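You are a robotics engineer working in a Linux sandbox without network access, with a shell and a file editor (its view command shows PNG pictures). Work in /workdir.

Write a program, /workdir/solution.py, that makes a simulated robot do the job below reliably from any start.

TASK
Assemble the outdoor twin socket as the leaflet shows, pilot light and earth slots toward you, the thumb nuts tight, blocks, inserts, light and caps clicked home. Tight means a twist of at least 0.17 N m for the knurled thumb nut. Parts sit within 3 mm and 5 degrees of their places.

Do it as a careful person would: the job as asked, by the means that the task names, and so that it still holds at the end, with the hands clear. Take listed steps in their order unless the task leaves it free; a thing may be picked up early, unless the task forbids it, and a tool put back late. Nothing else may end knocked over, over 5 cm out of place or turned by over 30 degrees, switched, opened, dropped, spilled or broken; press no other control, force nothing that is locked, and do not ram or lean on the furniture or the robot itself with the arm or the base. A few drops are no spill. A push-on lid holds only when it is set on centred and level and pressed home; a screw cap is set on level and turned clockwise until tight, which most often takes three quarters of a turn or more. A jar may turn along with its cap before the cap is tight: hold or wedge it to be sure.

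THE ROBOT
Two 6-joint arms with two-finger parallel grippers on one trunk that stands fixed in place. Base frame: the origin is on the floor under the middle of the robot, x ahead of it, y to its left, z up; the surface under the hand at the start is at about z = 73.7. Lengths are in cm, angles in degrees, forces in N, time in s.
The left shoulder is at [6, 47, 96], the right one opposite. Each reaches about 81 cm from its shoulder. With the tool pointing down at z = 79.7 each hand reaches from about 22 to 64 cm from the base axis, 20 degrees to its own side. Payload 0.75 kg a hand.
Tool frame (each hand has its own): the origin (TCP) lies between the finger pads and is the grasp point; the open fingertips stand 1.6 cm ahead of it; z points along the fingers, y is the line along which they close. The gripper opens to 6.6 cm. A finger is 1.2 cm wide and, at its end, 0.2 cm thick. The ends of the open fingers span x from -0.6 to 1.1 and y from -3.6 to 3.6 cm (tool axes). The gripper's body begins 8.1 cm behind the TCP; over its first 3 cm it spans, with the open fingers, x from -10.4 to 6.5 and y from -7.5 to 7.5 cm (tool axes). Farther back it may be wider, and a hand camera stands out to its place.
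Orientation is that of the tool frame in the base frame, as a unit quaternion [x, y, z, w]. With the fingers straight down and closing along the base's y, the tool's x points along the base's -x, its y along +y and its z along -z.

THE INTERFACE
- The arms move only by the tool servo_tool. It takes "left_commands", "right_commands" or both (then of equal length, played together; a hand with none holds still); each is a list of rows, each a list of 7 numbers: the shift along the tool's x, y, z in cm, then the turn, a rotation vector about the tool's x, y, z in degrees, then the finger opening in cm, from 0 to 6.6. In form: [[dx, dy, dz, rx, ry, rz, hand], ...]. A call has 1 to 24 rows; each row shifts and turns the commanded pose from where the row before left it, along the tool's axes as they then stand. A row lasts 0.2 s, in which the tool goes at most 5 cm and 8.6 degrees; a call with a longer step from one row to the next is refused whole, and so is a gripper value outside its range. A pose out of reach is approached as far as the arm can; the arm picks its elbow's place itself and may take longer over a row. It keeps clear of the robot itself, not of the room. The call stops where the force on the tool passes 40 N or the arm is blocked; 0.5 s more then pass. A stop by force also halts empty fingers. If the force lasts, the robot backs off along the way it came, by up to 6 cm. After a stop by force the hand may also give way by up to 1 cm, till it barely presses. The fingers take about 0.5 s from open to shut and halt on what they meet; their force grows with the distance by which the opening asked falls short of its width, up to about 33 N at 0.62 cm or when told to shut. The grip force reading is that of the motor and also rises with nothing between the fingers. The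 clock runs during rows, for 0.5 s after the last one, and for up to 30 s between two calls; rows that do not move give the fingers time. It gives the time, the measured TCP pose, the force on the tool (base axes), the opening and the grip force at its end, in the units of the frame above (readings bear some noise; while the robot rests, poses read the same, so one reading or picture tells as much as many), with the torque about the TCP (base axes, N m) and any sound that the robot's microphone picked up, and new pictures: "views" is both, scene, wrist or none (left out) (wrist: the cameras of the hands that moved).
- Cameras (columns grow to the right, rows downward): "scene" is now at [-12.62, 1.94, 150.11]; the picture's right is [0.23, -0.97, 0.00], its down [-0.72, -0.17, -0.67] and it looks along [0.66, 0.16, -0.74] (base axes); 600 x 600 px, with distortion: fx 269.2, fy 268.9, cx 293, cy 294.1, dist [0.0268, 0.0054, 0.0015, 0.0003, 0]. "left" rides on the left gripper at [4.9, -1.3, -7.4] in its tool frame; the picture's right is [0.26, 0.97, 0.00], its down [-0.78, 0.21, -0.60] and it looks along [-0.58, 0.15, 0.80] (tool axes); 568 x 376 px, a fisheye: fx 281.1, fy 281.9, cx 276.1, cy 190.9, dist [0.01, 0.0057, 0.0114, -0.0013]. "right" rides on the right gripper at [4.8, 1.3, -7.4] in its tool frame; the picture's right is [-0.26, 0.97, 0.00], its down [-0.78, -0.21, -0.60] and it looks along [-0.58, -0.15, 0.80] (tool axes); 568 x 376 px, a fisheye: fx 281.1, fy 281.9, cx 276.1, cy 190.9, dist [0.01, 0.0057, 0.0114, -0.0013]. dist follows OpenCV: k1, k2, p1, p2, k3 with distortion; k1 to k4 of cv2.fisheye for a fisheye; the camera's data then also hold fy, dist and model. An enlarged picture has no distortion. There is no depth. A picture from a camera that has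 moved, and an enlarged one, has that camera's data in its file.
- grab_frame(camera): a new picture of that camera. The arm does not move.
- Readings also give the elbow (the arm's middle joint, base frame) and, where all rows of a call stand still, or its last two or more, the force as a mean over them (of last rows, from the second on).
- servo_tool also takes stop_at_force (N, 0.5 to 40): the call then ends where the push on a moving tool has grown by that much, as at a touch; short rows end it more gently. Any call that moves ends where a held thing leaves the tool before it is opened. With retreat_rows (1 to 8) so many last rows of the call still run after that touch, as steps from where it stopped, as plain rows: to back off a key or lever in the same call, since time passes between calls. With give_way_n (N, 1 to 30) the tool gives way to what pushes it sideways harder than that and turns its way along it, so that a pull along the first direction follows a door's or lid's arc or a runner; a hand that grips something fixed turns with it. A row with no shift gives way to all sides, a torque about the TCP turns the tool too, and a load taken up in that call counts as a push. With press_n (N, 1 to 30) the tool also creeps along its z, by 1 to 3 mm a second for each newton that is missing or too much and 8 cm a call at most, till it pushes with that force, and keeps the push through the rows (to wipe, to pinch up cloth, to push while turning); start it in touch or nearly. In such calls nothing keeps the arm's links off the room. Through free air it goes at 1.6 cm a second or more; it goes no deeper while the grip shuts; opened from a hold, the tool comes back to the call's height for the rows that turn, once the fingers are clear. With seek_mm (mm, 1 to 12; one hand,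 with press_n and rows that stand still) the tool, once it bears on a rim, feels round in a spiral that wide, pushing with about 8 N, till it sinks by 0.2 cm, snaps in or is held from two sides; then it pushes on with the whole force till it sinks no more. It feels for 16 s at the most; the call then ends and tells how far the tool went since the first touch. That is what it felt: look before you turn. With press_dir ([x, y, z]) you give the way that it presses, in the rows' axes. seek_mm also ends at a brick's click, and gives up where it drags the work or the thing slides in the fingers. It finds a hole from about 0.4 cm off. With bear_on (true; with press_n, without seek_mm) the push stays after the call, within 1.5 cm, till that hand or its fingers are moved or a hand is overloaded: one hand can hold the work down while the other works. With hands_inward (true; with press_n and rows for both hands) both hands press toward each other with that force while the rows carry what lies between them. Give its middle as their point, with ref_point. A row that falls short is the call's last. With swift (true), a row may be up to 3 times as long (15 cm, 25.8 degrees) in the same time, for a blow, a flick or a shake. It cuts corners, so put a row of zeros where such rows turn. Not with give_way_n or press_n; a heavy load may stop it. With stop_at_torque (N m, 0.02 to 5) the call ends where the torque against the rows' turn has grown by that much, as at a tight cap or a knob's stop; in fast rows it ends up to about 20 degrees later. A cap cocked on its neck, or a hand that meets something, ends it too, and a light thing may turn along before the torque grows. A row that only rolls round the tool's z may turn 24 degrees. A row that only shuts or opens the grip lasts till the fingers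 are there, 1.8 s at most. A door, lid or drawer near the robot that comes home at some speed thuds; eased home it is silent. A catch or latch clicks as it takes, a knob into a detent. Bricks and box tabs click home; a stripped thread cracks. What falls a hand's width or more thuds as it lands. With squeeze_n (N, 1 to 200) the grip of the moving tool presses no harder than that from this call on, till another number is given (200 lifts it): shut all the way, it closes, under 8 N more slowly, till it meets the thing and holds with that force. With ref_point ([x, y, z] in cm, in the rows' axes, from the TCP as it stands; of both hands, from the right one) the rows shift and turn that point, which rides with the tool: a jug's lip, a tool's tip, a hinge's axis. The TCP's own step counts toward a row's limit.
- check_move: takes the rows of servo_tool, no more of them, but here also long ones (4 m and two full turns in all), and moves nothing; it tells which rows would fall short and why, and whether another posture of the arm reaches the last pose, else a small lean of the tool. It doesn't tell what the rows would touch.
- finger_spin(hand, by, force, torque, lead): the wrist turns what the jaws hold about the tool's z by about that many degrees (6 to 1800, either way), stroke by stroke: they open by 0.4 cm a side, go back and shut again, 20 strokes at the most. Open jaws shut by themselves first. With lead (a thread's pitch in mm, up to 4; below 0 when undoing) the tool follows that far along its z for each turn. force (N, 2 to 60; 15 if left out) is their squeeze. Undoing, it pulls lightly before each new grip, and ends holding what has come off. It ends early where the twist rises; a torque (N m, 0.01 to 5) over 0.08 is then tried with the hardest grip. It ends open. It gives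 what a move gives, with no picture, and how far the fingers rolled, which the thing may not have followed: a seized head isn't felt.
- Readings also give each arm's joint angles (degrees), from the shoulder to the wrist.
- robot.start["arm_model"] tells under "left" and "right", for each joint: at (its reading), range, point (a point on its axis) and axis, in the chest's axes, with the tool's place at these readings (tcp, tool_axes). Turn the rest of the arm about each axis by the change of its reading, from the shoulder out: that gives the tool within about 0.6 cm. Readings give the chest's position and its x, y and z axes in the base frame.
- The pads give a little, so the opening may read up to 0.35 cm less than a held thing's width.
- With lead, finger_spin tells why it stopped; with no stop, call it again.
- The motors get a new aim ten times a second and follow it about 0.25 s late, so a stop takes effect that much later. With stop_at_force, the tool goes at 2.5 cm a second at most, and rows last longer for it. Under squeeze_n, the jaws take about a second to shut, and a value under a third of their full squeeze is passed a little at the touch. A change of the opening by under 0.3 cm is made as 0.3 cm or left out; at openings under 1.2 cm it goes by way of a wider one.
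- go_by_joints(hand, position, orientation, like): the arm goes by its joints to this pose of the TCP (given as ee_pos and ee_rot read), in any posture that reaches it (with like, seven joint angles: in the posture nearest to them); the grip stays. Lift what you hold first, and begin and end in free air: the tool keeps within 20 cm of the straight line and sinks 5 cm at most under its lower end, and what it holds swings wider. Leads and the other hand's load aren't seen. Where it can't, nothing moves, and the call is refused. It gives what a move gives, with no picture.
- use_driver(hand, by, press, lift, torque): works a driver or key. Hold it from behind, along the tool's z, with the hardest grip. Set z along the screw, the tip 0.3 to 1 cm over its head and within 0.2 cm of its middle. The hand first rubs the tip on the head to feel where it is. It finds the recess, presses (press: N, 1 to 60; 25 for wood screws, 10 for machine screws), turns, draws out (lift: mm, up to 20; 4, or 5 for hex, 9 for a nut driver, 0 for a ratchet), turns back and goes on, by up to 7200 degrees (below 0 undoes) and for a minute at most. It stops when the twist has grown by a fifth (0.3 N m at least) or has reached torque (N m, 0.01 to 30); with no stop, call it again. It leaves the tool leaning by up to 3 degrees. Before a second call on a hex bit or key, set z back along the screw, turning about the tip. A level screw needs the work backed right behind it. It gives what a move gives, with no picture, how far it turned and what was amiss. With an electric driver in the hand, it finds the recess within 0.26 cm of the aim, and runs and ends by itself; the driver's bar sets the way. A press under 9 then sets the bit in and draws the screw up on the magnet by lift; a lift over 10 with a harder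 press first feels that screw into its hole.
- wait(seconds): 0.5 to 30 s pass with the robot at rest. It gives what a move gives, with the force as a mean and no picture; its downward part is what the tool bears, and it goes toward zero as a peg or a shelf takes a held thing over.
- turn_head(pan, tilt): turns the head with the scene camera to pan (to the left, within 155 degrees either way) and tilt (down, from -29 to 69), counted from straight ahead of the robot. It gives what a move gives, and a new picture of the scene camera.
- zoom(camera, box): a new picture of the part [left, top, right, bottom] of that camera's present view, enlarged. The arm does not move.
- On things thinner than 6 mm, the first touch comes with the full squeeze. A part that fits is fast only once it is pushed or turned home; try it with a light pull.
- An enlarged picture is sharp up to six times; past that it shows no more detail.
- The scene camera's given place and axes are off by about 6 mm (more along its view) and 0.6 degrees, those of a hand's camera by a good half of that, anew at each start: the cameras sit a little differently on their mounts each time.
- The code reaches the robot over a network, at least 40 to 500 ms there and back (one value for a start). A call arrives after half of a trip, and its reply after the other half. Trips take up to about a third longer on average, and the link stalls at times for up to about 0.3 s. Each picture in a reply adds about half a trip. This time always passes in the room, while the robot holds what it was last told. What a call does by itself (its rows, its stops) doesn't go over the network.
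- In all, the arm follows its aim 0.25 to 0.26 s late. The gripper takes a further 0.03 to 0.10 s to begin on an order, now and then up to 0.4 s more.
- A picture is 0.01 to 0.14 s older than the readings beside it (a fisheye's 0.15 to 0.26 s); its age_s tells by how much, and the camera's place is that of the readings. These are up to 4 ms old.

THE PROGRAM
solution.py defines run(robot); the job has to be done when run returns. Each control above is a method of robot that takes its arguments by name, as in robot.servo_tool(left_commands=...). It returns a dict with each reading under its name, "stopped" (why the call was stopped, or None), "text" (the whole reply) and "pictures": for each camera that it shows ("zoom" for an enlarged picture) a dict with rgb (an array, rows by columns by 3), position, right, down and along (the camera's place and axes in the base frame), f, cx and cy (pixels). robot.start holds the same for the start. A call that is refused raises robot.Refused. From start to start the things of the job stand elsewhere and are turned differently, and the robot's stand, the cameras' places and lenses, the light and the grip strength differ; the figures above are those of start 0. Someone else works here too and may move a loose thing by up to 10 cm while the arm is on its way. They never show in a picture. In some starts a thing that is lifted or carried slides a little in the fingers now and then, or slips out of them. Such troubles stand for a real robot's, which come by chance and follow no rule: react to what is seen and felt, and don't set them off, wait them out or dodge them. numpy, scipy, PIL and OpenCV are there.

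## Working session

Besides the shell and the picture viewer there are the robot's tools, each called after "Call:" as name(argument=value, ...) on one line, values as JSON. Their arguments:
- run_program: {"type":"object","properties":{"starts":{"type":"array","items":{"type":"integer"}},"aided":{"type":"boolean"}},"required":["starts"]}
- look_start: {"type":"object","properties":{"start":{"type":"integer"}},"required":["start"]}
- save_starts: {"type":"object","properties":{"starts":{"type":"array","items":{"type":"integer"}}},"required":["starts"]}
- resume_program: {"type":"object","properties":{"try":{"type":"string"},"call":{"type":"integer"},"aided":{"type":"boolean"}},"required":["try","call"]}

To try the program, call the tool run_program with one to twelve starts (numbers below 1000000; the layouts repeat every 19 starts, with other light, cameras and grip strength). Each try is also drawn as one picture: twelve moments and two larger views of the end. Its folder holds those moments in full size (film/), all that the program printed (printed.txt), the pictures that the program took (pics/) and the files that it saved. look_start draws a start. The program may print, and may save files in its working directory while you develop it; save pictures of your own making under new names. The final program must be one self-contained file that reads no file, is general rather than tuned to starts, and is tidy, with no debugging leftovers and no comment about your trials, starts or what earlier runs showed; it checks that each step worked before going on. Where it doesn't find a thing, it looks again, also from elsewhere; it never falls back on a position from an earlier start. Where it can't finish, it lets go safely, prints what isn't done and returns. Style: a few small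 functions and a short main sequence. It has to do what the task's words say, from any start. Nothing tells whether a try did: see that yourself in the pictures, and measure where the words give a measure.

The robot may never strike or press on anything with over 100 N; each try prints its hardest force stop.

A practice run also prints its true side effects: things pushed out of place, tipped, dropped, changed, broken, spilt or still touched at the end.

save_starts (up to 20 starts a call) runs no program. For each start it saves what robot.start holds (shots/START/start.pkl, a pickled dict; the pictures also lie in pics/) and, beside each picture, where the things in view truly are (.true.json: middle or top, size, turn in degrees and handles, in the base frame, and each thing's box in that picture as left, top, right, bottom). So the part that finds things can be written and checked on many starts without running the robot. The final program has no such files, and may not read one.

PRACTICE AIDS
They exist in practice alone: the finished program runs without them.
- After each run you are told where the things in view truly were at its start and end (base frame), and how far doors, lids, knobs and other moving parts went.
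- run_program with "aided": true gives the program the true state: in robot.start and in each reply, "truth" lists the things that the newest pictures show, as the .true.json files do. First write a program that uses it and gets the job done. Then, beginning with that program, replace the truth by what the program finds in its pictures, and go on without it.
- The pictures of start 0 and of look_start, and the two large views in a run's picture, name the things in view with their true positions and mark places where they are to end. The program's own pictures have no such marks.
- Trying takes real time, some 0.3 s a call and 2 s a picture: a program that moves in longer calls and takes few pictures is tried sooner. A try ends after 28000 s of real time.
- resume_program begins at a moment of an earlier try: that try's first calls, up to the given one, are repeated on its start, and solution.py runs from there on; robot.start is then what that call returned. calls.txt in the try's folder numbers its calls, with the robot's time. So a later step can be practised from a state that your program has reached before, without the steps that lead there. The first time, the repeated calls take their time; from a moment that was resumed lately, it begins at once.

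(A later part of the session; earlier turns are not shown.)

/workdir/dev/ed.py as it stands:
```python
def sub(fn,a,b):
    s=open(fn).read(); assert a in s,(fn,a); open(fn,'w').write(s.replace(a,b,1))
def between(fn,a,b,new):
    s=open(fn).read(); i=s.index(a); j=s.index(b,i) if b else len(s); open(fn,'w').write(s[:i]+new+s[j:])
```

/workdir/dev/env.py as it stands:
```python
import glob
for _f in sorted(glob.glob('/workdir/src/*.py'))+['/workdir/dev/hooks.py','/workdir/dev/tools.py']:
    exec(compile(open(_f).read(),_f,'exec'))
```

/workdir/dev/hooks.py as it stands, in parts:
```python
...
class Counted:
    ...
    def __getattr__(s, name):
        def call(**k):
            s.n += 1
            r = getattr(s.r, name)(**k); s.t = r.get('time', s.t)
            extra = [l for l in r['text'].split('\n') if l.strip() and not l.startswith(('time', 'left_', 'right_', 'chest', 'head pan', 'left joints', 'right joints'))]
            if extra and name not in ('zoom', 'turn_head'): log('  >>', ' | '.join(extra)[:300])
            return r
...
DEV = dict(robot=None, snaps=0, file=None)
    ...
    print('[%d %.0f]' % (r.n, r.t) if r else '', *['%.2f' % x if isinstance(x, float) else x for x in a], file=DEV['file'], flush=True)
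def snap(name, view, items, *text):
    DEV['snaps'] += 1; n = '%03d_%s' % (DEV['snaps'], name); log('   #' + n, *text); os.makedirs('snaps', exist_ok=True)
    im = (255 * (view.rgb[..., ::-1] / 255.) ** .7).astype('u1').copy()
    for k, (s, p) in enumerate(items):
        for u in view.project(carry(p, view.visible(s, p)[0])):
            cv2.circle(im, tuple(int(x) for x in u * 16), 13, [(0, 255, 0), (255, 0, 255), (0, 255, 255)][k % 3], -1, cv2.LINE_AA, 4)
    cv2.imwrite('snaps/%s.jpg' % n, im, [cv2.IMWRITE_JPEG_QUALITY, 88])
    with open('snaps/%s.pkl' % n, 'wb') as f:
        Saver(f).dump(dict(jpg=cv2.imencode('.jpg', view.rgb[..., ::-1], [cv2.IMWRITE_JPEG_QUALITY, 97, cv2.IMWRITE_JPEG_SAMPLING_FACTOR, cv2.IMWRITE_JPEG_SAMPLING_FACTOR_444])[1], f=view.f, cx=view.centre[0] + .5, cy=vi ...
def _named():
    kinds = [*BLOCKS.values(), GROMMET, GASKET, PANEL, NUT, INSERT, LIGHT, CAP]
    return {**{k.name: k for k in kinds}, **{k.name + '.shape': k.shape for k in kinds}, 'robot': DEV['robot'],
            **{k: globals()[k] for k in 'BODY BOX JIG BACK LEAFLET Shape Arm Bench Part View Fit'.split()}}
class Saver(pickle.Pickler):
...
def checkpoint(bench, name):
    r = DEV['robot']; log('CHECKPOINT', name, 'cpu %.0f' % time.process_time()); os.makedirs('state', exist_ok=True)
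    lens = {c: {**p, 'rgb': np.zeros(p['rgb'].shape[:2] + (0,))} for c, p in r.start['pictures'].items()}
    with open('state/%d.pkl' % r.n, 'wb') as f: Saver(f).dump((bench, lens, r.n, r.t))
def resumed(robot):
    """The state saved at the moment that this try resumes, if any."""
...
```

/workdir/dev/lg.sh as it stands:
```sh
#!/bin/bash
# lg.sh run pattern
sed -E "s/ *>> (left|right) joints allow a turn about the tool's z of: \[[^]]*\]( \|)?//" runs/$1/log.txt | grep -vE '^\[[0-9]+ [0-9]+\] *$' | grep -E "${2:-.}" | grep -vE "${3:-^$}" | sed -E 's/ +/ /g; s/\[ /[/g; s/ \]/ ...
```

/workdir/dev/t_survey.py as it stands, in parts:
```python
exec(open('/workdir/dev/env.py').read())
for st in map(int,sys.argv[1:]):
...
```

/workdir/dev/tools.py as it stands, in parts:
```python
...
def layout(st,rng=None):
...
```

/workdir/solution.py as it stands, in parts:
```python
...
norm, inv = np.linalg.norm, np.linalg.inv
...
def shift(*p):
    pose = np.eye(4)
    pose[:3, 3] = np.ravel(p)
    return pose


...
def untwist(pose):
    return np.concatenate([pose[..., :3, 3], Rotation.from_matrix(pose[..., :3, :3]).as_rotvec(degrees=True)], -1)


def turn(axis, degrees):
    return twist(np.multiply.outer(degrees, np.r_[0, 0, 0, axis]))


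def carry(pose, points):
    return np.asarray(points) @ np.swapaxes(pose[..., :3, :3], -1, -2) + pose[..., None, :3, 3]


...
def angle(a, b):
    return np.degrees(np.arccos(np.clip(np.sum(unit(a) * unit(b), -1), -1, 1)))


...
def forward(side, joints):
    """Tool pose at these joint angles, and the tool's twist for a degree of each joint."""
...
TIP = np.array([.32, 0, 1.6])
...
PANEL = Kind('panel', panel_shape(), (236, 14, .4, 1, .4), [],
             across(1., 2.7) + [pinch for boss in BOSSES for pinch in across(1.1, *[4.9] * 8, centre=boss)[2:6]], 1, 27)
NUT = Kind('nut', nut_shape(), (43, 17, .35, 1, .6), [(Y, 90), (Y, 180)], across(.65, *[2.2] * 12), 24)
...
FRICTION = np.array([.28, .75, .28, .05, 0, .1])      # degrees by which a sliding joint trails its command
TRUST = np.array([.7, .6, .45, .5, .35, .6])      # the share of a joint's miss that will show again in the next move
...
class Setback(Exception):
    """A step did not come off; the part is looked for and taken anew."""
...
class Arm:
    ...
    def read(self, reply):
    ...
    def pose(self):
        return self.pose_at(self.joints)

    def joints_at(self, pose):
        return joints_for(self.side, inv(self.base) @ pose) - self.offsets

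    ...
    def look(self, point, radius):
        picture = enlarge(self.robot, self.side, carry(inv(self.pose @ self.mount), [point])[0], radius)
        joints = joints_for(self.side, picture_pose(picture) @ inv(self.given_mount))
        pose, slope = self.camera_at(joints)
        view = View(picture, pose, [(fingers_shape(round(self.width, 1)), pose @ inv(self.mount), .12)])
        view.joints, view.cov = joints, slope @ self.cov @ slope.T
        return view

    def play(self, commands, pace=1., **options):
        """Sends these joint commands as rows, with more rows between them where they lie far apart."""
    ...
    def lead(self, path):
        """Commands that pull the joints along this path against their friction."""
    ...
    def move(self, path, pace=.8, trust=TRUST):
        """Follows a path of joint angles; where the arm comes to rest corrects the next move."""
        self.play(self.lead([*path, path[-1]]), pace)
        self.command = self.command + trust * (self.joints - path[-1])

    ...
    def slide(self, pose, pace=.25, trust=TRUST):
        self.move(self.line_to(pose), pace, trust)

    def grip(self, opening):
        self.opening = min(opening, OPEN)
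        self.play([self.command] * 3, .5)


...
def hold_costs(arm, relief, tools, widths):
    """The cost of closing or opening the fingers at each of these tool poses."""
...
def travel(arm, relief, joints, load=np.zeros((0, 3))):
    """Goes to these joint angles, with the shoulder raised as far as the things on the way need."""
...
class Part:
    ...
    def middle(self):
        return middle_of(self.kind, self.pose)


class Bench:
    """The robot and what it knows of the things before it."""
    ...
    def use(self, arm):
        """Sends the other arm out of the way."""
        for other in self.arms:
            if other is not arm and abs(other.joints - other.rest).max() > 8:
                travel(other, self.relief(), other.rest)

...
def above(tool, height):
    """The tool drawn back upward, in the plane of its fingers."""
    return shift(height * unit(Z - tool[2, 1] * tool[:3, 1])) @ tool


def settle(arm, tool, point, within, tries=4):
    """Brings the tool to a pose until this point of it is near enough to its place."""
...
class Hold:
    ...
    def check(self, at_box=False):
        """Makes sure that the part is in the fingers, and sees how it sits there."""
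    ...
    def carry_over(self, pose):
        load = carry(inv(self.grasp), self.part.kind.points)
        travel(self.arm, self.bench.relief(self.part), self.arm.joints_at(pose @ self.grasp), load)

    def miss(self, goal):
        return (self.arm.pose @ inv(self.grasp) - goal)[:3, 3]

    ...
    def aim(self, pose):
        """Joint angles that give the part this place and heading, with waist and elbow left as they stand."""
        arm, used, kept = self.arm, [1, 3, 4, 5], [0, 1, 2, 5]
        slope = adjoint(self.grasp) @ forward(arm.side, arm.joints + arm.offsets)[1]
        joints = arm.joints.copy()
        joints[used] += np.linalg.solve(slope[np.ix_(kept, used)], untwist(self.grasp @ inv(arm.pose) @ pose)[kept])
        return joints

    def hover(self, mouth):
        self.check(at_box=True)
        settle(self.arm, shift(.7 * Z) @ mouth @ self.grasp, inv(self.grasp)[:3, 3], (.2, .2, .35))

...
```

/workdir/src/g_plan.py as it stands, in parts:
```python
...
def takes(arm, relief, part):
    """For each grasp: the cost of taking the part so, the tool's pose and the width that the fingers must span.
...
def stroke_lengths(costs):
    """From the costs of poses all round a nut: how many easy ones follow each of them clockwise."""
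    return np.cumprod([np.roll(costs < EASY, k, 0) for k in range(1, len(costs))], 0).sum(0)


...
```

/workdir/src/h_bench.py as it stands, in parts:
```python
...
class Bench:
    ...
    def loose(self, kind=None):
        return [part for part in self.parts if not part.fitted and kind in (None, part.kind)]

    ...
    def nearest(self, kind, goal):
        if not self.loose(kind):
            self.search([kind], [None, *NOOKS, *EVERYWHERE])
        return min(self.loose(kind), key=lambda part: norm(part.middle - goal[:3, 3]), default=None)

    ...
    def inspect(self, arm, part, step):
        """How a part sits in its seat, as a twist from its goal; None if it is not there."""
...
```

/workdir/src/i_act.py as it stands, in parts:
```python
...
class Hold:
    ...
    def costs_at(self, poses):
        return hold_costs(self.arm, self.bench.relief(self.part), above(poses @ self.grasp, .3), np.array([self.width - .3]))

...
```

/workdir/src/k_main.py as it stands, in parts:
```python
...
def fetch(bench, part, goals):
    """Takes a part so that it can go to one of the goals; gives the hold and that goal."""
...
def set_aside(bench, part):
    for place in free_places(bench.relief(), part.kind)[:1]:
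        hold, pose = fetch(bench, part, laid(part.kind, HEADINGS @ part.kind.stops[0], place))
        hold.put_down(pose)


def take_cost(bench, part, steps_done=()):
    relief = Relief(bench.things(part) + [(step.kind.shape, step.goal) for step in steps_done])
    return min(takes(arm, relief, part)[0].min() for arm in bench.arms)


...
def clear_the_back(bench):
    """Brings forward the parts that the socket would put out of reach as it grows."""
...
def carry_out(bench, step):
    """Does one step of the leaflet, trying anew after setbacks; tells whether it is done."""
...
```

```bash
cd /workdir && cat > src/j_nut.py <<'E'


# ---------------------------------------------------------------- the thumb nuts

def swing(arm, tools, pace, torque):
    """Carries the hand through these poses; tells whether the twist against it grew by that torque."""
    try:
        arm.play(arm.lead(arm.joints_at(tools)), pace, stop_at_torque=torque)
    except Setback as why:
        if 'torque' not in str(why):
            raise
        return True
    return False


def start_nut(hold, goal, entry):
    """Sets a nut on its stud and gives it the first turn."""
    arm, mouth = hold.arm, shift(entry * Z) @ goal
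    hold.carry_over(shift(2 * Z) @ mouth)
    for k in range(24):
        if k % 4 == 0:
            hold.hover(mouth)
        dip = .6 * np.eye(6)[1]
        arm.move(hold.aim(mouth) + np.outer((-.4, .3, 1), dip), .5, TRUST * (FRICTION < .2))
        log('   peck', hold.miss(mouth), arm.force)  # DEV
        hold.check(at_box=True)
        off = untwist(inv(mouth) @ hold.part.pose)
        log('   seen', off, tlog('nut'))  # DEV
        if norm(off[:2]) < .13 and off[2] < 0:
            break
        arm.move([hold.aim(mouth) - dip], .5)
    else:
        raise Setback('it does not go on')
    arc = turn(Z, -7.5 * np.arange(1, 2 * stroke_lengths(hold.costs_at(goal @ HEADINGS))[0]))
    stopped = swing(arm, shift((off[2] - .3) * Z) @ mouth @ arc @ hold.grasp, .55, .2)
    log('first stroke', len(arc) * 7.5, stopped, untwist(inv(goal) @ arm.pose @ inv(hold.grasp)), arm.force, arm.torque)  # DEV


def tighten(bench, part, step):
    """Turns a nut stroke by stroke, with the hand circling round the stud, until it is tight."""
    relief, grasps = bench.relief(part), NUT.grasps[:len(NUT.grasps) // 12]
    costs = np.array([hold_costs(arm, relief, (step.goal @ HEADINGS)[:, None] @ grasps, np.array([2.8])) for arm in bench.arms])
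    lengths = np.array([stroke_lengths(cost) for cost in costs])
    best = which, first, index = np.unravel_index((lengths - costs / 2).argmax(), costs.shape)
    arm, arc = bench.arms[which], step.goal @ turn(Z, 15 * (first - np.arange(0, lengths[best] + .1, .5))) @ grasps[index]
    log('arc', arm.side, lengths[best] * 15, 'tilt', angle(arc[0][:3, 2], -Z), arm.joints_at(arc[[0, -1]]).round().ravel())  # DEV
    bench.use(arm)
    for n in range(40):
        arm.opening = 3.8
        travel(arm, relief, arm.joints_at(above(arc[0], 2.5)))
        off = bench.inspect(arm, part, step)
        log('  truth', tlog('nut'))  # DEV
        if off is None:
            raise Setback('it is not on its stud')
        tools = above(arc, off[2])
        settle(arm, tools[0], TIP, (.25, .25, .22))
        arm.grip(0, 15)
        log('  gripped', arm.width, arm.force, arm.torque)  # DEV
        stopped = swing(arm, above(tools[1:], -.15), .55, .12)
        now = untwist(inv(tools[0] @ inv(grasps[index])) @ arm.pose @ inv(grasps[index]))
        log('  stroke', n, stopped, now, arm.force, arm.torque, arm.width)  # DEV
        if stopped:
            arm.grip(0)
            start = arm.pose
            for k in range(1, 16):
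                arm.play(arm.lead([arm.joints_at(step.goal @ turn(Z, -k * (1.5 + k / 10)) @ inv(step.goal) @ start)] * 3), .3)
                view = arm.look(part.middle, 8)
                log('  tighten', k * (1.5 + k / 10), untwist(inv(step.goal) @ arm.pose @ inv(start) @ step.goal), arm.force, arm.torque, arm.width, tlog('nut'))  # DEV
        arm.play([arm.joints], .3)
        arm.grip(3.8)
        if stopped:
            arm.slide(above(arm.pose, 3))
            bench.inspect(arm, part, step)
            return
    raise Setback('it does not get tight')
E
python - <<'E'
exec(open('/workdir/dev/ed.py').read())
sub('/workdir/dev/hooks.py',"s.t = r.get('time', s.t)","s.t = r.get('time', s.t)\n            if r.get('truth'): DEV['truth'] = r['truth']['things'] if isinstance(r['truth'], dict) else r['truth']")
sub('/workdir/dev/hooks.py',"def snap(","""def tlog(name):
    tr = DEV.get('truth') or []
    for t in tr:
        if 'panel' in t['name']: DEV['panel'] = t
    p = DEV.get('panel')
    if not p: return ''
    P = shift(*p['centre'][:2], p['foot_top_z'][0] + .6) @ turn(Z, p['yaw'] % 180 - 90)
    rel = [(carry(inv(P), [t['centre']])[0].round(2), t['yaw'], t['tilt']) for t in tr if name in t['name']]
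    return 'T %s P %s %s %s' % (' '.join('%s %s %s' % r for r in rel if r[0][2] > -2), p['centre'], p['yaw'], p['tilt'])
def snap(""")
sub('/workdir/dev/hooks.py',"Shape Arm Bench Part View Fit","Shape Arm Bench Part View Fit Hold")
E
cat > dev/e12.py <<'E'
def run(robot):
    robot, bench = resumed(robot)
    bench.refuted, bench.hold = [], None
    for p in bench.parts:
        p.clicked = False; p.shunned = np.zeros(len(p.kind.grasps))
        if p.kind is PANEL: p.pose = STEPS[6].goal
    try:
        for k in (7, 8):
            log('STEP', k, carry_out(bench, STEPS[k])); checkpoint(bench, str(k))
        bench.use(None)
    except Exception: log(traceback.format_exc())
E
cat src/*.py dev/hooks.py dev/e12.py > solution.py; python -m pyflakes solution.py 2>&1 | head; cat > dev/t_plan.py <<'E'
exec(open('/workdir/dev/env.py').read())
def log(*a): pass
seed=int(sys.argv[1])
class Hold(Hold):
    def __init__(s,b,part,plan):
        global line,total
        k=part.kind; s.bench,s.arm,s.part,s.width,s.grasp=b,plan.arm,part,k.widths[plan.index],k.grasps[plan.index]
        take=takes(s.arm,b.relief(part),part)[0][plan.index]; line+=s.arm.side[0]; total+=1
        if take>5.5: line+='(take %.0f t%d)'%(take,angle(-Z,(part.pose@plan.tool)[:3,2]))
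    def put_down(s,pose):
        global line
        c=s.costs_at(pose[None])[0]; s.part.pose=pose
        if c>5.5 and s.part.kind is not NUT: line+='(put %.0f t%d)'%(c,angle(-Z,(pose@s.grasp)[:3,2]))
Bench.confirm=lambda s,p:0
def recover(b,why):
    global line; line+='!'
for st in map(int,sys.argv[2:]):
    b=layout(st,np.random.default_rng(seed*100+st) if seed else None); line='clear:'; total=0; t0=time.time()
    clear_the_back(b)
    for step in STEPS:
        k=step.kind; part=b.nearest(k,step.goal); line+=' '+k.name[:2]+':'
        try:
            if np.isinf(take_cost(b,part)): line+='N'; set_aside(b,sorted(b.loose(),key=lambda o:norm(o.middle-part.middle))[1])
            h,g=fetch(b,part,step.goal@k.twins); h.put_down(g)
        except Setback: line+='NOWAY%s'%part.middle.round()
        part.pose,part.fitted=step.goal,True
    print(st,total,'%.0fs'%(time.time()-t0),line,flush=True)
E
(python dev/t_plan.py 0 0 2 4 6 8 10 12 14 16 18 > /tmp/a.txt 2>&1 & python dev/t_plan.py 0 1 3 5 7 9 11 13 15 17 > /tmp/b.txt 2>&1; wait); sort -n /tmp/a.txt /tmp/b.txt
```

```text
python3.13: No module named pyflakes
0 26 21s clear: bl:lll re:rl gr:l gr:l gr:lll ga:l pa:l nu:l nu:l nu:rl nu:rl in:l in:ll li:rl ca:l ca:rl
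1 25 19s clear:r bl:rrl re:rl gr:rrl gr:rl gr:r ga:l pa:l nu:l nu:r nu:rl nu:r in:r in:r li:rr ca:l ca:r
2 21 16s clear: bl:rrl re:rl(put 6 t12) gr:l(put 7 t42) gr:rl gr:r ga:l pa:l nu:l nu:r nu:l nu:r in:r in:r li:rr ca:r ca:r
3 24 19s clear: bl:rrl re:rl gr:l gr:l(take 6 t30)l gr:r ga:l pa:l nu:l nu:r nu:rl nu:r in:rr in:rl li:rr ca:l ca:r
4 24 21s clear: bl:rl re:rl gr:rrl gr:l(take 10 t30) gr:r ga:l pa:l nu:rl nu:r nu:rl nu:r in:ll in:r li:r ca:l ca:rl
5 27 23s clear:l(take 6 t25) bl:rrr re:rrr(put 7 t42) gr:rl gr:rl gr:rrr ga:l pa:l nu:rl nu:r nu:rl nu:r in:r in:l li:r(take 6 t42) ca:r ca:r
6 22 16s clear: bl:rr re:rr gr:rrr gr:ll gr:r ga:l pa:l nu:l nu:r nu:rl nu:r in:r in:r li:r(take 9 t48) ca:l ca:r
7 25 18s clear:l bl:rl re:rl gr:l gr:l gr:r ga:l pa:l nu:rl nu:r nu:rl nu:r in:rl in:rl li:rr ca:l ca:rl
8 27 25s clear:ll(take 11 t37) bl:rrl re:rrl gr:rl gr:rl gr:r ga:l pa:l nu:l nu:r nu:rl nu:r in:rr in:rl li:r ca:l ca:r
9 25 17s clear: bl:rrl re:rrl gr:rrl gr:l gr:r ga:l pa:l nu:l nu:r nu:rl nu:r in:r in:rl li:rr ca:l ca:r
10 26 17s clear:l bl:rrl re:rrl gr:rrl gr:l gr:r ga:l pa:l nu:l nu:r nu:rl nu:r in:rl in:rl li:r ca:l ca:l
11 26 16s clear: bl:rrl re:rl gr:rrl gr:ll gr:r ga:l pa:l nu:rl nu:r nu:rl nu:r in:r in:rl li:r ca:l ca:rl
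12 25 24s clear:ll(take 6 t36) bl:rrl re:rl gr:l gr:rl gr:rr ga:l pa:l nu:l nu:r nu:rl nu:r in:r in:r li:r(take 8 t16)r ca:l ca:r
13 25 25s clear:l(take 8 t32)rr(take 12 t44) bl:rl re:rrr(put 7 t42) gr:r(take 6 t54)l gr:rl gr:r ga:l pa:l nu:l nu:r nu:rl nu:r in:l in:r li:r(take 9 t49) ca:r ca:r
14 26 19s clear:l(take 9 t30) bl:rll re:rl gr:rrl gr:l gr:rr ga:l pa:l nu:l nu:r nu:rl nu:r in:rr in:rl li:r ca:l ca:r
15 24 17s clear: bl:rr re:rl gr:rr gr:rl gr:r ga:l pa:l nu:rl nu:r nu:rl nu:r in:r in:rl li:rr ca:r ca:r
16 28 23s clear:lr(take 9 t28) bl:rrl re:rrl gr:rrl gr:l gr:r ga:l pa:l nu:rl nu:r nu:rl nu:r in:r in:rl li:rr ca:l ca:r
17 24 19s clear:l bl:rl re:rrl gr:l gr:rl gr:r ga:l pa:l nu:rl nu:r nu:rl nu:r in:r in:r li:rr ca:r ca:r
18 25 15s clear: bl:rrl re:rl gr:rrl gr:r(take 7 t39)l gr:r ga:l pa:l nu:l nu:r nu:rl nu:r in:r in:rl li:rr ca:l ca:l
```

Call:
resume_program(try="016_start6", call=228, aided=true)

```text
start 6: the program ran to its end; ended at 1165 s after 375 calls; force stops 0; side effects: none; picture: runs/019_start6/film.png
truly, at the start (base frame, cm): orange gasket middle [34.1, 27.8, 75.6], turned -91.0 degrees; blue socket panel middle [49.1, 27.5, 76.4], turned -91.0 degrees; grey cable grommet middle [37.6, -17.7, 75.7], turned 99.0 degrees; grey cable grommet middle [55.2, 2.0, 75.7], turned -87.0 degrees; red terminal block middle [29.9, -21.4, 75.0], turned 163.0 degrees; blue terminal block middle [26.1, -28.9, 75.0], turned 27.0 degrees; green terminal block middle [27.0, -13.4, 75.0], turned -125.0 degrees; knurled thumb nut middle [55.9, -21.5, 74.8], turned 80.0 degrees; knurled thumb nut middle [27.1, -6.0, 74.8], turned 77.0 degrees; knurled thumb nut middle [41.9, -19.9, 74.8], turned -101.0 degrees; knurled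 thumb nut middle [40.8, -27.6, 74.8], turned 56.0 degrees; cream socket insert middle [44.7, -36.1, 74.9], turned 8.0 degrees; grey weather cap middle [35.9, -11.5, 75.5], turned 82.0 degrees; cream socket insert middle [49.8, -18.4, 75.9], turned -116.0 degrees; grey weather cap middle [30.2, 0.8, 75.5], turned -150.0 degrees; red pilot light middle [39.1, -23.4, 75.0], turned -19.0 degrees
truly, at the end (base frame, cm): orange gasket middle [43.6, 3.6, 80.2], turned -92.0 degrees; blue socket panel middle [43.6, 3.5, 81.5], turned -91.0 degrees; grey cable grommet middle [43.8, 11.9, 78.4], turned 88.0 degrees; grey cable grommet middle [43.3, -4.8, 78.4], turned -91.0 degrees; red terminal block middle [29.9, -21.4, 75.0], turned 163.0 degrees; blue terminal block middle [26.1, -28.9, 75.0], turned 27.0 degrees; green terminal block middle [27.0, -13.4, 75.0], turned -125.0 degrees; knurled thumb nut middle [55.9, -21.5, 74.8], turned 80.0 degrees; knurled thumb nut middle [39.7, 11.3, 81.9], turned -142.0 degrees; knurled thumb nut middle [47.4, -4.1, 81.9], turned -47.0 degrees; knurled thumb nut middle [40.8, -27.6, 74.8], turned 56.0 degrees; cream socket insert middle [44.7, -36.1, 74.9], turned 8.0 degrees; grey weather cap middle [35.9, -11.5, 75.5], turned 82.0 degrees; cream socket insert middle [49.8, -18.4, 75.9], turned -116.0 degrees; grey weather cap middle [30.2, 0.8, 75.5], turned -150.0 degrees; red pilot light middle [39.0, -22.8, 75.0], turned 71.0 degrees
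```

```bash
cd /workdir; dev/lg.sh 019_start6 . 'settle|_box|_held' | sed -E 's/ P \[[^]]*\] / P /' | cut -c1-170
```

```text
[228 0] RESUMED (np.float64(0.10666666666666061), '/workdir/runs/016_start6/state/228.pkl')
[234 419] #001_examine nut tilt 0 [-0.14 0.11]
[238 424] found nut [-12.57 -13.94 0.55] tilt 0 score 0.48
[238 424] #002_peer [-16.17 -10.01 0.62]
[238 424] SETBACK it is not where it was
[243 433] #003_examine nut tilt 0 [0.26 0.57 0.07 0.31 0.06 0.29]
[243 433] plan left cost 4.9 take 1.0 w 2.20 tilt 17 skew [0. 0. 0.] [-68. 58. 54. 8. 53. -27.]
[250 454] #004_pick 0.58 104 [0.04 -0.01 -0.08 0.08 0.18 -0.13]
[254 460] gripped 2.08 of 2.20 force 32.80 off [0.04 -0. -0.07 0. -0.02 -0.]
[256 461] place 9 24 3.83 [-4.1 7.6 6.85 0. 0. 135.] [-52. 46. 65. 12. 84. -144.]
[262 473] peck [0. -0.06 -0.17] [-1. 0.7 2.7]
[263 473] seen [0.04 -0.1 -0.18 -1. -0.52 -0.37] T [-4.03 7.63 1.3] -131.0 0 P -91.0 0
[266 486] first stroke 277.50 False [0.07 0.06 0.39 0.16 0.18 83.16] [-5. 4.2 3.] [-0.12 -0.02 0.1]
[270 490] #011_inspect nut 0.80 104 0.42 [-0.03 0.05 0.37 0.32 0.26 -6.83]
[270 490] arc left 330 tilt 24.00 [-43. 24. 106. -16. 29. -150. -50. 24. 106. 16. 29. 148.]
[274 499] #013_inspect nut 0.92 78 0.44 [0.05 0.05 0.27 -0.65 0.15 -0.]
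[274 499] truth T [-4.03 7.63 1.2] -49.0 0 P -91.0 0
[276 504] gripped 2.10 [1.5 -0.7 -0.3] [-0.01 -0.03 -0.01]
[279 519] stroke 0 False [0.04 -0.06 -0.23 -0.39 -0.04 30.37] [3. -3.7 -3.7] [0.05 0.01 0.07] 2.08
[287 537] #015_inspect nut 0.93 79 0.45 [0.04 0.07 0.18 -0.28 0.78 0.]
[287 537] truth T [-4.04 7.73 1.2] -16.0 0 P -91.0 0
[289 541] gripped 2.08 [0.1 0.4 5.] [0.01 0.11 -0.03]
[292 554] stroke 1 False [0.01 -0.1 -0.19 -0.07 0.22 30.66] [3.8 -3.7 -2.9] [0.14 0.05 0.08] 2.08
[300 572] #017_inspect nut 0.94 78 0.45 [0.04 0.09 0.12 0.41 1.15 -0.]
[300 572] truth T [-4.03 7.63 1.1] 16.0 0 P -91.0 0
[302 576] gripped 2.08 [2.1 -0.9 0.1] [0.02 0.03 0.06]
[305 589] stroke 2 False [-0. -0.12 -0.16 -0.38 0.15 30.15] [2.3 -4.1 -3.3] [0.14 -0.01 0.] 2.08
[313 607] #019_inspect nut 0.91 76 0.43 [0.07 0.11 0.02 0.92 0.56 -0.01]
[313 607] truth T [-3.94 7.73 1.] 46.0 0 P -91.0 0
[315 612] gripped 2.08 [-0.6 -0.1 0.6] [0. -0.06 0.05]
[318 624] stroke 3 False [0.05 -0.11 -0.2 -0.45 -0.09 30.36] [1.7 -3. -2.1] [0.17 -0.03 0.09] 2.08
[326 642] #021_inspect nut 0.93 78 0.45 [0.06 0.11 -0.05 1.14 0.29 -0.01]
[326 642] truth T [-3.94 7.73 1.] 76.0 0 P -91.0 0
[328 646] gripped 2.08 [-0.7 0.3 4.4] [0.04 0.09 0.03]
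[331 659] stroke 4 False [-0.15 -0.15 -0.03 -0.38 0.49 30.08] [3.5 -3.4 -2.] [0.04 -0.07 0.05] 2.08
[339 677] #023_inspect nut 0.93 79 0.45 [0.04 0.1 -0.12 1.26 0.81 -0.01]
[339 677] truth T [-4.03 7.63 0.9] 105.0 0 P -91.0 0
[341 682] gripped 2.08 [1.5 0. 0.8] [0.04 -0.14 0.02]
[344 697] stroke 5 False [0.01 -0.11 -0.09 0.02 -0.04 30.33] [1.8 -3.7 -2.9] [0.1 0.01 0.13] 2.12
[352 715] #025_inspect nut 0.92 78 0.44 [0.04 0.11 -0.16 0.74 0.72 -0.01]
[352 715] truth T [-3.93 7.63 0.8] -124.0 0 P -91.0 0
[354 720] gripped 2.10 [-0.4 -0.2 -0.1] [-0.03 0.06 -0.08]
[355 722] >> stopped in row 8 (left hand): the torque grew by the amount asked; the commanded pose is now the measured one
[355 722] stroke 6 True [-0.01 -0.12 -0.14 0.38 0.18 -22.46] [0. 0.3 3.8] [-0.01 0.03 -0.21] 2.10
[358 725] tighten 1.60 [-0.01 -0.01 0.01 0.02 -0.07 -0.3] [-2.7 0.6 3.9] [0.01 0.14 0.18] 2.04 T [-4.03 7.63 0.8] -125.0 0 P -91.0 0
[360 727] tighten 3.40 [-0.01 -0. -0. 0.07 0.06 -2.1] [-2.6 1.8 3.5] [-0.06 0.08 0.17] 2.06 T [-4.03 7.63 0.8] -127.0 0 P -91.0 0
[362 728] tighten 5.40 [0.01 0.01 0.01 -0.23 -0. -4.26] [-4.6 3.5 4.6] [-0.13 -0.11 0.28] 2.06 T [-4.03 7.63 0.8] -129.0 0 P -91.0 0
[364 730] tighten 7.60 [-0. 0.01 0.01 -0.24 -0.03 -6.55] [-2.7 1.9 3.7] [-0.04 0.03 0.21] 2.06 T [-3.93 7.63 0.8] -131.0 0 P -91.0 0
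[366 731] tighten 10.00 [-0.01 -0. 0.01 -0.25 -0.03 -8.68] [-4. 0.8 3.8] [-0.06 0.03 0.18] 2.06 T [-3.93 7.63 0.8] -133.0 0 P -91.0 0
[368 733] tighten 12.60 [-0.02 0.01 0.02 -0.22 -0.07 -11.41] [-4.1 2.7 4.] [-0.05 0. 0.27] 2.06 T [-3.93 7.63 0.8] -136.0 0 P -91.0 0
[370 734] tighten 15.40 [-0.01 0.02 -0. -0.23 0.01 -13.99] [-4.3 2. 3.2] [-0.03 0.03 0.25] 2.06 T [-3.93 7.63 0.8] -138.0 0 P -91.0 0
[372 736] tighten 18.40 [-0.02 0.04 -0. -0.25 0.1 -17.13] [-3.6 1.8 4.6] [-0.03 -0.02 0.3] 2.06 T [-3.93 7.63 0.8] -140.0 0 P -91.0 0
[374 738] tighten 21.60 [-0.04 0.02 -0.02 -0.28 0.34 -20.49] [-4.2 3. 4.1] [0. 0.01 0.28] 2.08 T [-3.93 7.63 0.8] -141.0 0 P -91.0 0
[376 739] tighten 25.00 [-0.05 0.02 -0.02 -0.24 0.44 -23.81] [-2.6 1.9 2.2] [-0.05 -0.03 0.25] 2.08 T [-3.93 7.63 0.8] -141.0 0 P -91.0 0
[378 741] tighten 28.60 [-0.07 -0.02 0.01 -0.13 0.15 -27.48] [-4.3 2.9 3.3] [-0.06 -0.14 0.28] 2.08 T [-3.93 7.63 0.8] -141.0 0 P -91.0 0
[380 742] tighten 32.40 [-0.08 -0.02 0. -0.17 0.21 -31.34] [-5. 2.8 4.8] [-0.06 -0.03 0.24] 2.08 T [-3.93 7.63 0.8] -141.0 0 P -91.0 0
[382 744] tighten 36.40 [-0.11 -0.02 -0.04 -0.12 0.23 -35.41] [-3.6 2.3 3.4] [-0.06 -0.08 0.16] 2.08 T [-3.93 7.63 0.8] -141.0 0 P -91.0 0
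[384 746] tighten 40.60 [-0.1 0. -0.04 0. 0.37 -39.68] [-5.6 3. 3.3] [-0.08 -0.14 0.13] 2.06 T [-3.93 7.63 0.8] -141.0 0 P -91.0 0
[386 748] tighten 45.00 [-0.11 0.02 -0.04 -0.08 0.33 -44.26] [-4.6 2.5 2.5] [-0.22 -0.07 0.13] 2.04 T [-3.93 7.63 0.8] -142.0 0 P -91.0 0
[390 752] #027_inspect nut 0.91 77 0.44 [0.05 0.13 -0.11 0.93 0.96 -0.01]
[390 752] STEP 7 True
[390 752] CHECKPOINT 7 cpu 13
[396 767] #028_examine nut tilt 0 [0.25 0.55 0.09 0.44 0.08 0.33]
[396 767] plan right cost 7.0 take 0.6 w 2.20 tilt 11 skew [-0. 0. -0.] [39. 32. 107. -5. 28. 12.]
[398 770] #029_pick 0.53 104 [-0.04 -0.04 0.1 -0.11 0.11 0.34]
[401 775] gripped 2.06 of 2.20 force 33.50 off [0.06 0. 0.14 0. 0.17 -0.]
[403 777] place 5 24 6.42 [4.1 -7.6 6.85 0. 0. 75.] [44. 55. 45. 8. 73. -64.]
[411 789] peck [-0. 0.02 -0.06] [-3.1 -3.8 2.7]
[412 789] seen [0.06 0.08 -0.14 1.5 0.04 0.02] T [-4.03 7.63 0.8] -142.0 0 [4.03 -7.63 1.3] -34.0 0 P -91.0 0
[413 797] first stroke 112.50 False [-0.02 -0.05 0.51 0.02 -0.17 -112.28] [-7.4 -7.9 0.9] [0.26 0. 0.11]
[417 801] #036_inspect nut 0.78 103 0.41 [-0.02 0.03 0.55 0.42 -0.38 -7.29]
[417 801] arc right 150 tilt 24.00 [39. 55. 48. 23. 73. -87. 55. 58. 42. -26. 77. 90.]
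[420 807] #038_inspect nut 0.82 105 0.44 [-0. 0.02 0.56 0.18 -0.35 0.06]
[420 807] truth T [-4.03 7.63 0.8] -142.0 0 [4.13 -7.63 1.3] -145.0 0 P -91.0 0
[424 814] gripped 2.10 [8.3 6.4 0.2] [-0.1 0.08 0.]
[426 821] stroke 0 False [0.08 0.02 -0.1 -0.05 -0.12 -149.49] [-5.3 -7.2 1.7] [0.05 -0.07 0.04] 2.08
[432 831] #040_inspect nut 0.82 105 0.44 [-0.04 0.04 0.49 0.15 0.02 0.06]
[432 831] truth T [-4.03 7.63 0.8] -142.0 0 [4.13 -7.53 1.3] 71.0 0 P -91.0 0
[435 836] gripped 2.08 [1.3 2.3 0.4] [-0.12 -0.02 0.02]
[437 844] stroke 1 False [0.07 0.06 0.01 -0.04 0.05 -149.65] [-5.1 -7.7 1.2] [0.07 -0.02 0.09] 2.08
[443 854] #042_inspect nut 0.82 105 0.44 [-0.08 0.01 0.38 -2.34 1.45 -0.03]
[443 854] truth T [-4.04 7.73 0.8] -142.0 0 [4.13 -7.63 1.2] -77.0 0 P -91.0 0
[445 858] gripped 2.08 [-0.3 -0.4 3.] [0.02 -0.07 0.]
[447 866] stroke 2 False [0.12 -0. 0.01 -0.12 -0. -149.65] [-4.6 -6.9 1.5] [0.11 -0.01 0.04] 2.08
[453 876] #044_inspect nut 0.86 104 0.47 [-0.05 -0.01 0.46 -2.59 1.8 -0.08]
[453 876] truth T [-4.04 7.73 0.8] -142.0 0 [4.03 -7.63 1.2] 134.0 0 P -91.0 0
[456 881] gripped 2.08 [2.9 1.7 -0.7] [-0.07 0.12 0.]
[458 889] stroke 3 False [0.18 0.12 -0.14 0.1 -0.17 -149.44] [-2.5 -6.9 0.9] [0.02 0.11 0.06] 2.08
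[464 899] #046_inspect nut 0.85 104 0.46 [-0.07 -0.02 0.42 -2.94 1.63 -0.07]
[464 899] truth T [-3.94 7.73 0.8] -142.0 0 [4.03 -7.63 1.2] -15.0 0 P -91.0 0
[467 905] gripped 2.08 [-1.4 -0.8 -0.5] [0.08 -0.16 -0.02]
[469 914] stroke 4 False [0.14 0.06 -0.17 0.16 -0.07 -149.8] [-4.6 -6.6 0.7] [-0.01 -0.02 0.07] 2.08
[475 924] #048_inspect nut 0.86 104 0.47 [-0.06 -0.02 0.39 -2.91 1.49 -0.06]
[475 924] truth T [-4.04 7.73 0.8] -142.0 0 [4.03 -7.53 1.1] -165.0 0 P -91.0 0
[478 929] gripped 2.08 [-6.5 -4.7 -0.3] [0.05 -0.05 -0.07]
[480 938] stroke 5 False [0.02 0.01 0.08 -0.14 -0.19 -149.63] [-5.2 -7.5 3.1] [0.05 0. 0.05] 2.08
[486 948] #050_inspect nut 0.85 104 0.46 [-0.07 -0.01 0.31 -3.04 1.67 -0.06]
[486 948] truth T [-4.04 7.73 0.8] -142.0 0 [4.03 -7.53 1.1] 45.0 0 P -91.0 0
[489 954] gripped 2.08 [1.9 3.3 -0.4] [-0.04 0. -0.08]
[491 962] stroke 6 False [0.08 0.12 -0.34 0.16 0.13 -149.59] [-4.5 -6.6 0.6] [-0.01 0.11 0.03] 2.08
[497 971] #052_inspect nut 0.85 104 0.46 [-0.07 -0.01 0.32 -2.47 1.83 -0.13]
[497 971] truth T [-3.94 7.73 0.8] -142.0 0 [4.03 -7.63 1.1] -104.0 0 P -91.0 0
[500 977] gripped 2.08 [3.6 0.9 7.7] [-0.09 0.13 0.02]
[502 984] stroke 7 False [0.11 0.06 -0.03 -0.11 -0.21 -149.71] [-5.3 -6.8 1.1] [0.1 0. 0.03] 2.08
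[508 994] #054_inspect nut 0.85 104 0.46 [-0.08 -0. 0.26 -2.71 1.66 -0.12]
[508 994] truth T [-3.94 7.73 0.8] -142.0 0 [4.03 -7.63 1.] 105.0 0 P -91.0 0
[510 999] gripped 2.08 [1.6 1.8 -0.7] [-0.04 0.1 -0.08]
[512 1008] stroke 8 False [0.18 0.15 -0.4 0.24 0.57 -149.58] [-5.1 -6.3 0.9] [0.06 -0.1 0.08] 2.08
[518 1018] #056_inspect nut 0.85 104 0.46 [-0.1 -0. 0.23 -2.68 1.75 -0.17]
[518 1018] truth T [-3.94 7.73 0.8] -142.0 0 [4.03 -7.63 1.] -45.0 0 P -91.0 0
[520 1022] gripped 2.08 [2. 0.2 2.8] [-0.06 0.09 -0.03]
[522 1030] stroke 9 False [0.08 0.1 -0.26 0.07 -0.16 -149.31] [-3.9 -5.4 -0.3] [0.03 -0.05 0.06] 2.08
[528 1040] #058_inspect nut 0.85 104 0.46 [-0.09 -0. 0.18 -2.79 1.88 -0.19]
[528 1040] truth T [-3.94 7.73 0.8] -142.0 0 [4.03 -7.63 1.] 165.0 0 P -91.0 0
[531 1046] gripped 2.08 [2.1 2.6 -0.3] [0.08 -0.05 0.01]
[533 1054] stroke 10 False [0.12 0.07 -0.1 -0.28 -0.14 -149.77] [-3.7 -5.7 0.] [0.09 -0.1 0.08] 2.08
[539 1064] #060_inspect nut 0.86 104 0.47 [-0.09 0.01 0.14 -2.55 2.04 -0.26]
[539 1064] truth T [-4.03 7.63 0.8] -142.0 0 [4.03 -7.63 0.9] 15.0 0 P -91.0 0
[543 1071] gripped 2.08 [6.2 5.5 0.3] [-0.1 0.14 0.02]
[545 1080] stroke 11 False [0.15 0.07 -0.11 -0.05 0.12 -149.2] [-4.6 -7.8 1.6] [-0.11 0.06 0.07] 2.08
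[551 1089] #062_inspect nut 0.84 105 0.45 [-0.07 0.03 0.11 -0.47 0.76 -0.27]
[551 1089] truth T [-4.03 7.63 0.8] -141.0 0 [4.03 -7.53 0.9] -134.0 0 P -91.0 0
[553 1094] gripped 2.08 [-1.8 -0.7 0.8] [0.02 -0.02 0.05]
[555 1101] stroke 12 False [0.1 0.11 -0.45 0.13 0.79 -149.77] [-2.5 -2.3 1.3] [-0.14 0.12 0.04] 2.08
[561 1111] #064_inspect nut 0.84 105 0.45 [-0.07 -0.04 0.08 -2.72 0.87 -0.01]
[561 1111] truth T [-4.03 7.63 0.8] -142.0 0 [4.03 -7.63 0.9] 76.0 0 P -91.0 0
[564 1117] gripped 2.08 [-3.5 -2. 0.5] [0.07 -0.06 0.02]
[565 1126] >> stopped in row 24 (right hand): the torque grew by the amount asked; the commanded pose is now the measured one
[565 1126] stroke 13 True [0.15 0.1 -0.15 0.07 0.19 -102.6] [0.1 0.5 4.4] [-0.12 0.01 -0.11] 2.08
[568 1128] tighten 1.60 [-0.03 -0.02 0. -0.01 -0.27 -0.97] [-2.2 -4.7 3.2] [0.02 0.05 0.13] 2.04 T [-4.04 7.73 0.8] -142.0 0 [4.03 -7.53 0.8] -28.0 0 P -91.0 0
[570 1130] tighten 3.40 [-0.04 -0.02 0. -0.16 -0.1 -2.85] [-2.4 -3.2 1.7] [0.03 -0.08 0.13] 2.04 T [-4.04 7.73 0.8] -142.0 0 [4.03 -7.53 0.8] -30.0 0 P -91.0 0
[572 1132] tighten 5.40 [-0.04 -0.03 -0. -0.21 -0.33 -4.87] [-3.6 -4.6 2.3] [0.07 0.05 0.17] 2.04 T [-4.04 7.73 0.8] -142.0 0 [4.03 -7.63 0.8] -32.0 0 P -91.0 0
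[574 1133] tighten 7.60 [-0.05 -0.04 -0. -0.08 -0.15 -6.49] [-2.2 -3.5 2.3] [-0.1 -0.04 0.17] 2.04 T [-4.04 7.73 0.8] -142.0 0 [4.03 -7.63 0.8] -33.0 0 P -91.0 0
[576 1135] tighten 10.00 [-0.05 -0.04 -0.01 -0.42 -0.18 -9.26] [-3. -4.9 3.] [0.01 -0.11 0.2] 2.04 T [-4.04 7.73 0.8] -142.0 0 [4.03 -7.63 0.8] -35.0 0 P -91.0 0
[578 1136] tighten 12.60 [-0.06 -0.04 -0. -0.24 -0.3 -11.65] [-4.3 -6. 2.8] [-0.05 -0.11 0.2] 2.06 T [-4.04 7.73 0.8] -142.0 0 [3.93 -7.53 0.8] -37.0 0 P -91.0 0
[580 1138] tighten 15.40 [-0.07 -0.02 0.01 -0.11 -0.07 -14.33] [-3.1 -5.9 2.4] [-0.1 0. 0.18] 2.06 T [-4.04 7.73 0.8] -142.0 0 [3.93 -7.53 0.8] -40.0 0 P -91.0 0
[582 1140] tighten 18.40 [-0.07 -0.03 0.01 -0.28 -0.25 -17.44] [-3.4 -4.6 2.6] [-0.09 -0.09 0.23] 2.06 T [-4.04 7.73 0.8] -142.0 0 [3.93 -7.53 0.8] -42.0 0 P -91.0 0
[584 1141] tighten 21.60 [-0.09 -0.04 -0.04 -0.2 -0.45 -20.61] [-3.8 -5.6 2.1] [-0.08 0.03 0.24] 2.06 T [-4.04 7.73 0.8] -142.0 0 [3.93 -7.53 0.8] -45.0 0 P -91.0 0
[586 1143] tighten 25.00 [-0.1 -0.04 -0.04 -0.26 -0.15 -23.97] [-3.4 -5.6 2.5] [-0.08 -0.01 0.26] 2.06 T [-4.04 7.73 0.8] -142.0 0 [3.93 -7.53 0.8] -46.0 0 P -91.0 0
[588 1144] tighten 28.60 [-0.04 -0.06 -0. -0.14 -0.21 -27.61] [-4.8 -6.8 4.1] [-0.08 0.05 0.21] 2.08 T [-4.04 7.73 0.8] -142.0 0 [3.93 -7.53 0.8] -46.0 0 P -91.0 0
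[590 1146] tighten 32.40 [0.01 -0.08 -0.01 -0.28 0.04 -31.53] [-4.4 -6.2 1.6] [-0.07 -0.04 0.2] 2.08 T [-4.04 7.73 0.8] -142.0 0 [3.93 -7.53 0.8] -47.0 0 P -91.0 0
[592 1148] tighten 36.40 [0.04 -0.09 -0.02 -0.32 -0.13 -36.04] [-5. -7.5 2.1] [0.11 0.01 0.19] 2.08 T [-4.04 7.73 0.8] -142.0 0 [3.93 -7.53 0.8] -47.0 0 P -91.0 0
[594 1149] tighten 40.60 [0.08 -0.13 -0.03 -0.03 -0.24 -39.95] [-5. -7.3 1.9] [0. 0.04 0.13] 2.08 T [-4.04 7.73 0.8] -142.0 0 [3.93 -7.53 0.8] -47.0 0 P -91.0 0
[596 1151] tighten 45.00 [0.11 -0.17 -0.04 -0.06 -0.17 -44.6] [-4. -7.8 2.8] [-0.03 0.06 0.16] 2.06 T [-4.04 7.73 0.8] -142.0 0 [3.93 -7.53 0.8] -47.0 0 P -91.0 0
[600 1155] #066_inspect nut 0.76 104 0.39 [-0.04 0.08 0.13 0.79 -0.22 0.]
[600 1155] STEP 8 True
[600 1155] CHECKPOINT 8 cpu 28
```

```bash
cd /workdir
sed -n '1,3p;276,292p' runs/019_start6/calls.txt | cut -c1-150; tail -6 runs/019_start6/calls.txt | cut -c1-150; ls runs/019_start6/state; ls -la --time-style=full-iso runs/019_start6/ | head -20; ls runs | tail -3
```

```text
1 4.2 s servo_tool
2 8.0 s servo_tool
3 9.3 s turn_head
276 503.7 s servo_tool
277 512.0 s servo_tool
278 517.5 s servo_tool
279 519.0 s servo_tool
280 519.9 s servo_tool
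281 521.4 s servo_tool
282 523.0 s servo_tool
283 528.5 s servo_tool
284 534.0 s servo_tool
285 535.6 s servo_tool
286 536.7 s servo_tool
287 536.9 s zoom
288 538.8 s servo_tool
289 541.1 s servo_tool
290 547.5 s servo_tool
291 553.0 s servo_tool
292 554.5 s servo_tool
598 1153.5 s servo_tool
599 1155.4 s servo_tool
600 1155.5 s zoom
601 1157.2 s servo_tool
602 1162.8 s servo_tool
603 1164.7 s servo_tool
390.pkl
600.pkl
total 1200
drwxr-xr-x  6 agent agent    4096 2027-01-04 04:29:28.841034932 +0000 .
drwxr-xr-x 42 agent agent    4096 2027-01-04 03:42:41.156916509 +0000 ..
-rw-r--r--  1 agent agent   13036 1970-01-01 00:00:00.000000000 +0000 calls.txt
drwxr-xr-x  2 agent agent    4096 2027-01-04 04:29:28.633034924 +0000 film
-rw-r--r--  1 agent agent 1065334 1970-01-01 00:00:00.000000000 +0000 film.png
-rw-r--r--  1 agent agent   23479 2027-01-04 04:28:58.703327458 +0000 log.txt
drwxr-xr-x  2 agent agent    4096 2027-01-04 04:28:58.252574425 +0000 pics
-rw-r--r--  1 agent agent       0 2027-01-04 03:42:41.464916522 +0000 printed.txt
drwxr-xr-x  2 agent agent    4096 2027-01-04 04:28:58.698187524 +0000 snaps
-rw-r--r--  1 agent agent   86497 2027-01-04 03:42:41.165832489 +0000 solution.py
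drwxr-xr-x  2 agent agent    4096 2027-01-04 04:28:58.703327458 +0000 state
016_start6
017_start6
019_start6
```

```bash
cd /workdir && python - <<'E'
exec(open('dev/ed.py').read())
between('src/j_nut.py','def tighten',None,'''def longest_stroke(bench, part, goal):
    """The arm that can circle farthest round a nut, and its tool poses in clockwise order."""
    relief, grasps = bench.relief(part), NUT.grasps[:len(NUT.grasps) // 12]
    costs = np.array([hold_costs(arm, relief, (goal @ HEADINGS)[:, None] @ grasps, np.array([3.])) for arm in bench.arms])
    lengths = np.array([stroke_lengths(cost) for cost in costs])
    best = which, first, index = np.unravel_index((lengths - costs / 2).argmax(), costs.shape)
    if lengths[best] < 2:
        raise Setback('the fingers do not get at it')
    return bench.arms[which], goal @ turn(Z, 15 * (first - np.arange(lengths[best] + 1))) @ grasps[index]


def tighten(bench, part, step):
    """Turns a nut stroke by stroke, with the hand circling round the stud, until it is tight."""
    arm, arc = longest_stroke(bench, part, step.goal)
    log('arc', arm.side, len(arc) * 15 - 15, 'tilt', angle(arc[0][:3, 2], -Z), arm.joints_at(arc[[0, -1]]).round().ravel())  # DEV
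    bench.use(arm)
    arm.opening = 4.
    travel(arm, bench.relief(), arm.joints_at(above(arc[0], 2.5)))
    for n in range(60):
        off = bench.inspect(arm, part, step)
        log('  truth', tlog('nut'))  # DEV
        if off is None:
            raise Setback('it is not on its stud')
        tools = above(arc, off[2])
        settle(arm, tools[0], TIP, (.3, .3, .25))
        arm.grip(0)
        tight = swing(arm, above(tools[1:], -.05), 1.3, .13)
        log('  stroke', n, tight, untwist(inv(step.goal) @ arm.pose @ inv(tools[0]) @ step.goal), arm.force, arm.torque, arm.width)  # DEV
        if tight:
            return experiment(bench, arm, part, step, tools)
        arm.grip(4.)
        arm.move(arm.joints_at(np.r_[above(tools[::-1], .8), tools[:1]]), 1.3)
    raise Setback('it does not get tight')
''')
E
cat > dev/e12.py <<'E'
def experiment(bench, arm, part, step, tools):
    G = step.goal; about = lambda a, T: G @ turn(Z, a) @ inv(G) @ T
    def tr(*a): arm.look(part.middle, 8); log('   X', *a, tlog('nut'), arm.torque, '%.2f' % (arm.torque @ forward(arm.side, arm.joints)[0][:3, 2]), arm.width, arm.reply[arm.side + '_grip_force'])
    def regrip(T, sq):
        arm.play([arm.joints], .3); arm.grip(4.); travel(arm, bench.relief(), arm.joints_at(above(T, 1.5))); settle(arm, T, TIP, (.2, .2, .15)); arm.grip(0, sq)
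    def go(deg, per): arm.play(arm.lead(arm.joints_at(about(np.linspace(0, -deg, int(abs(deg) / per) + 1)[1:], arm.pose))), 1.7 if per > 7 else .55)
    tr('stopped')
    regrip(tools[3], 200); go(-70, 8); tr('undone')
    for k in range(3): go(3, 1.5); tr('free')
    for sq in (8, 15, 21, 26, 200):
        arm.grip(0, sq); go(70 if sq == 8 else 36, 3); tr('slow', sq)
    regrip(tools[3], 200); go(-55, 8); tr('undone'); arm.grip(0, 26)
    for k in range(18): go(4, 2); tr('ramp26')
    go(90, 15); tr('fast26'); go(96, 24); tr('faster26')
    regrip(above(tools[6], -.25), 26); go(45, 3); tr('deep slow26'); go(90, 15); tr('deep fast26'); arm.grip(0); go(45, 3); tr('deep slow full'); go(60, 15); tr('deep fast full')
    arm.play([arm.joints], .3); arm.grip(4.); arm.slide(above(arm.pose, 3))
def run(robot):
    robot, bench = resumed(robot)
    bench.refuted, bench.hold = [], None
    for p in bench.parts:
        p.clicked = False; p.shunned = np.zeros(len(p.kind.grasps))
        if p.kind is PANEL: p.pose = STEPS[6].goal
    try:
        for k in (7, 13):
            log('STEP', k, carry_out(bench, STEPS[k]))
        bench.use(None)
    except Exception: log(traceback.format_exc())
E
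cat src/*.py dev/hooks.py dev/e12.py > solution.py; python -c "
exec(open('solution.py').read())"
```

```text
(no output)
```

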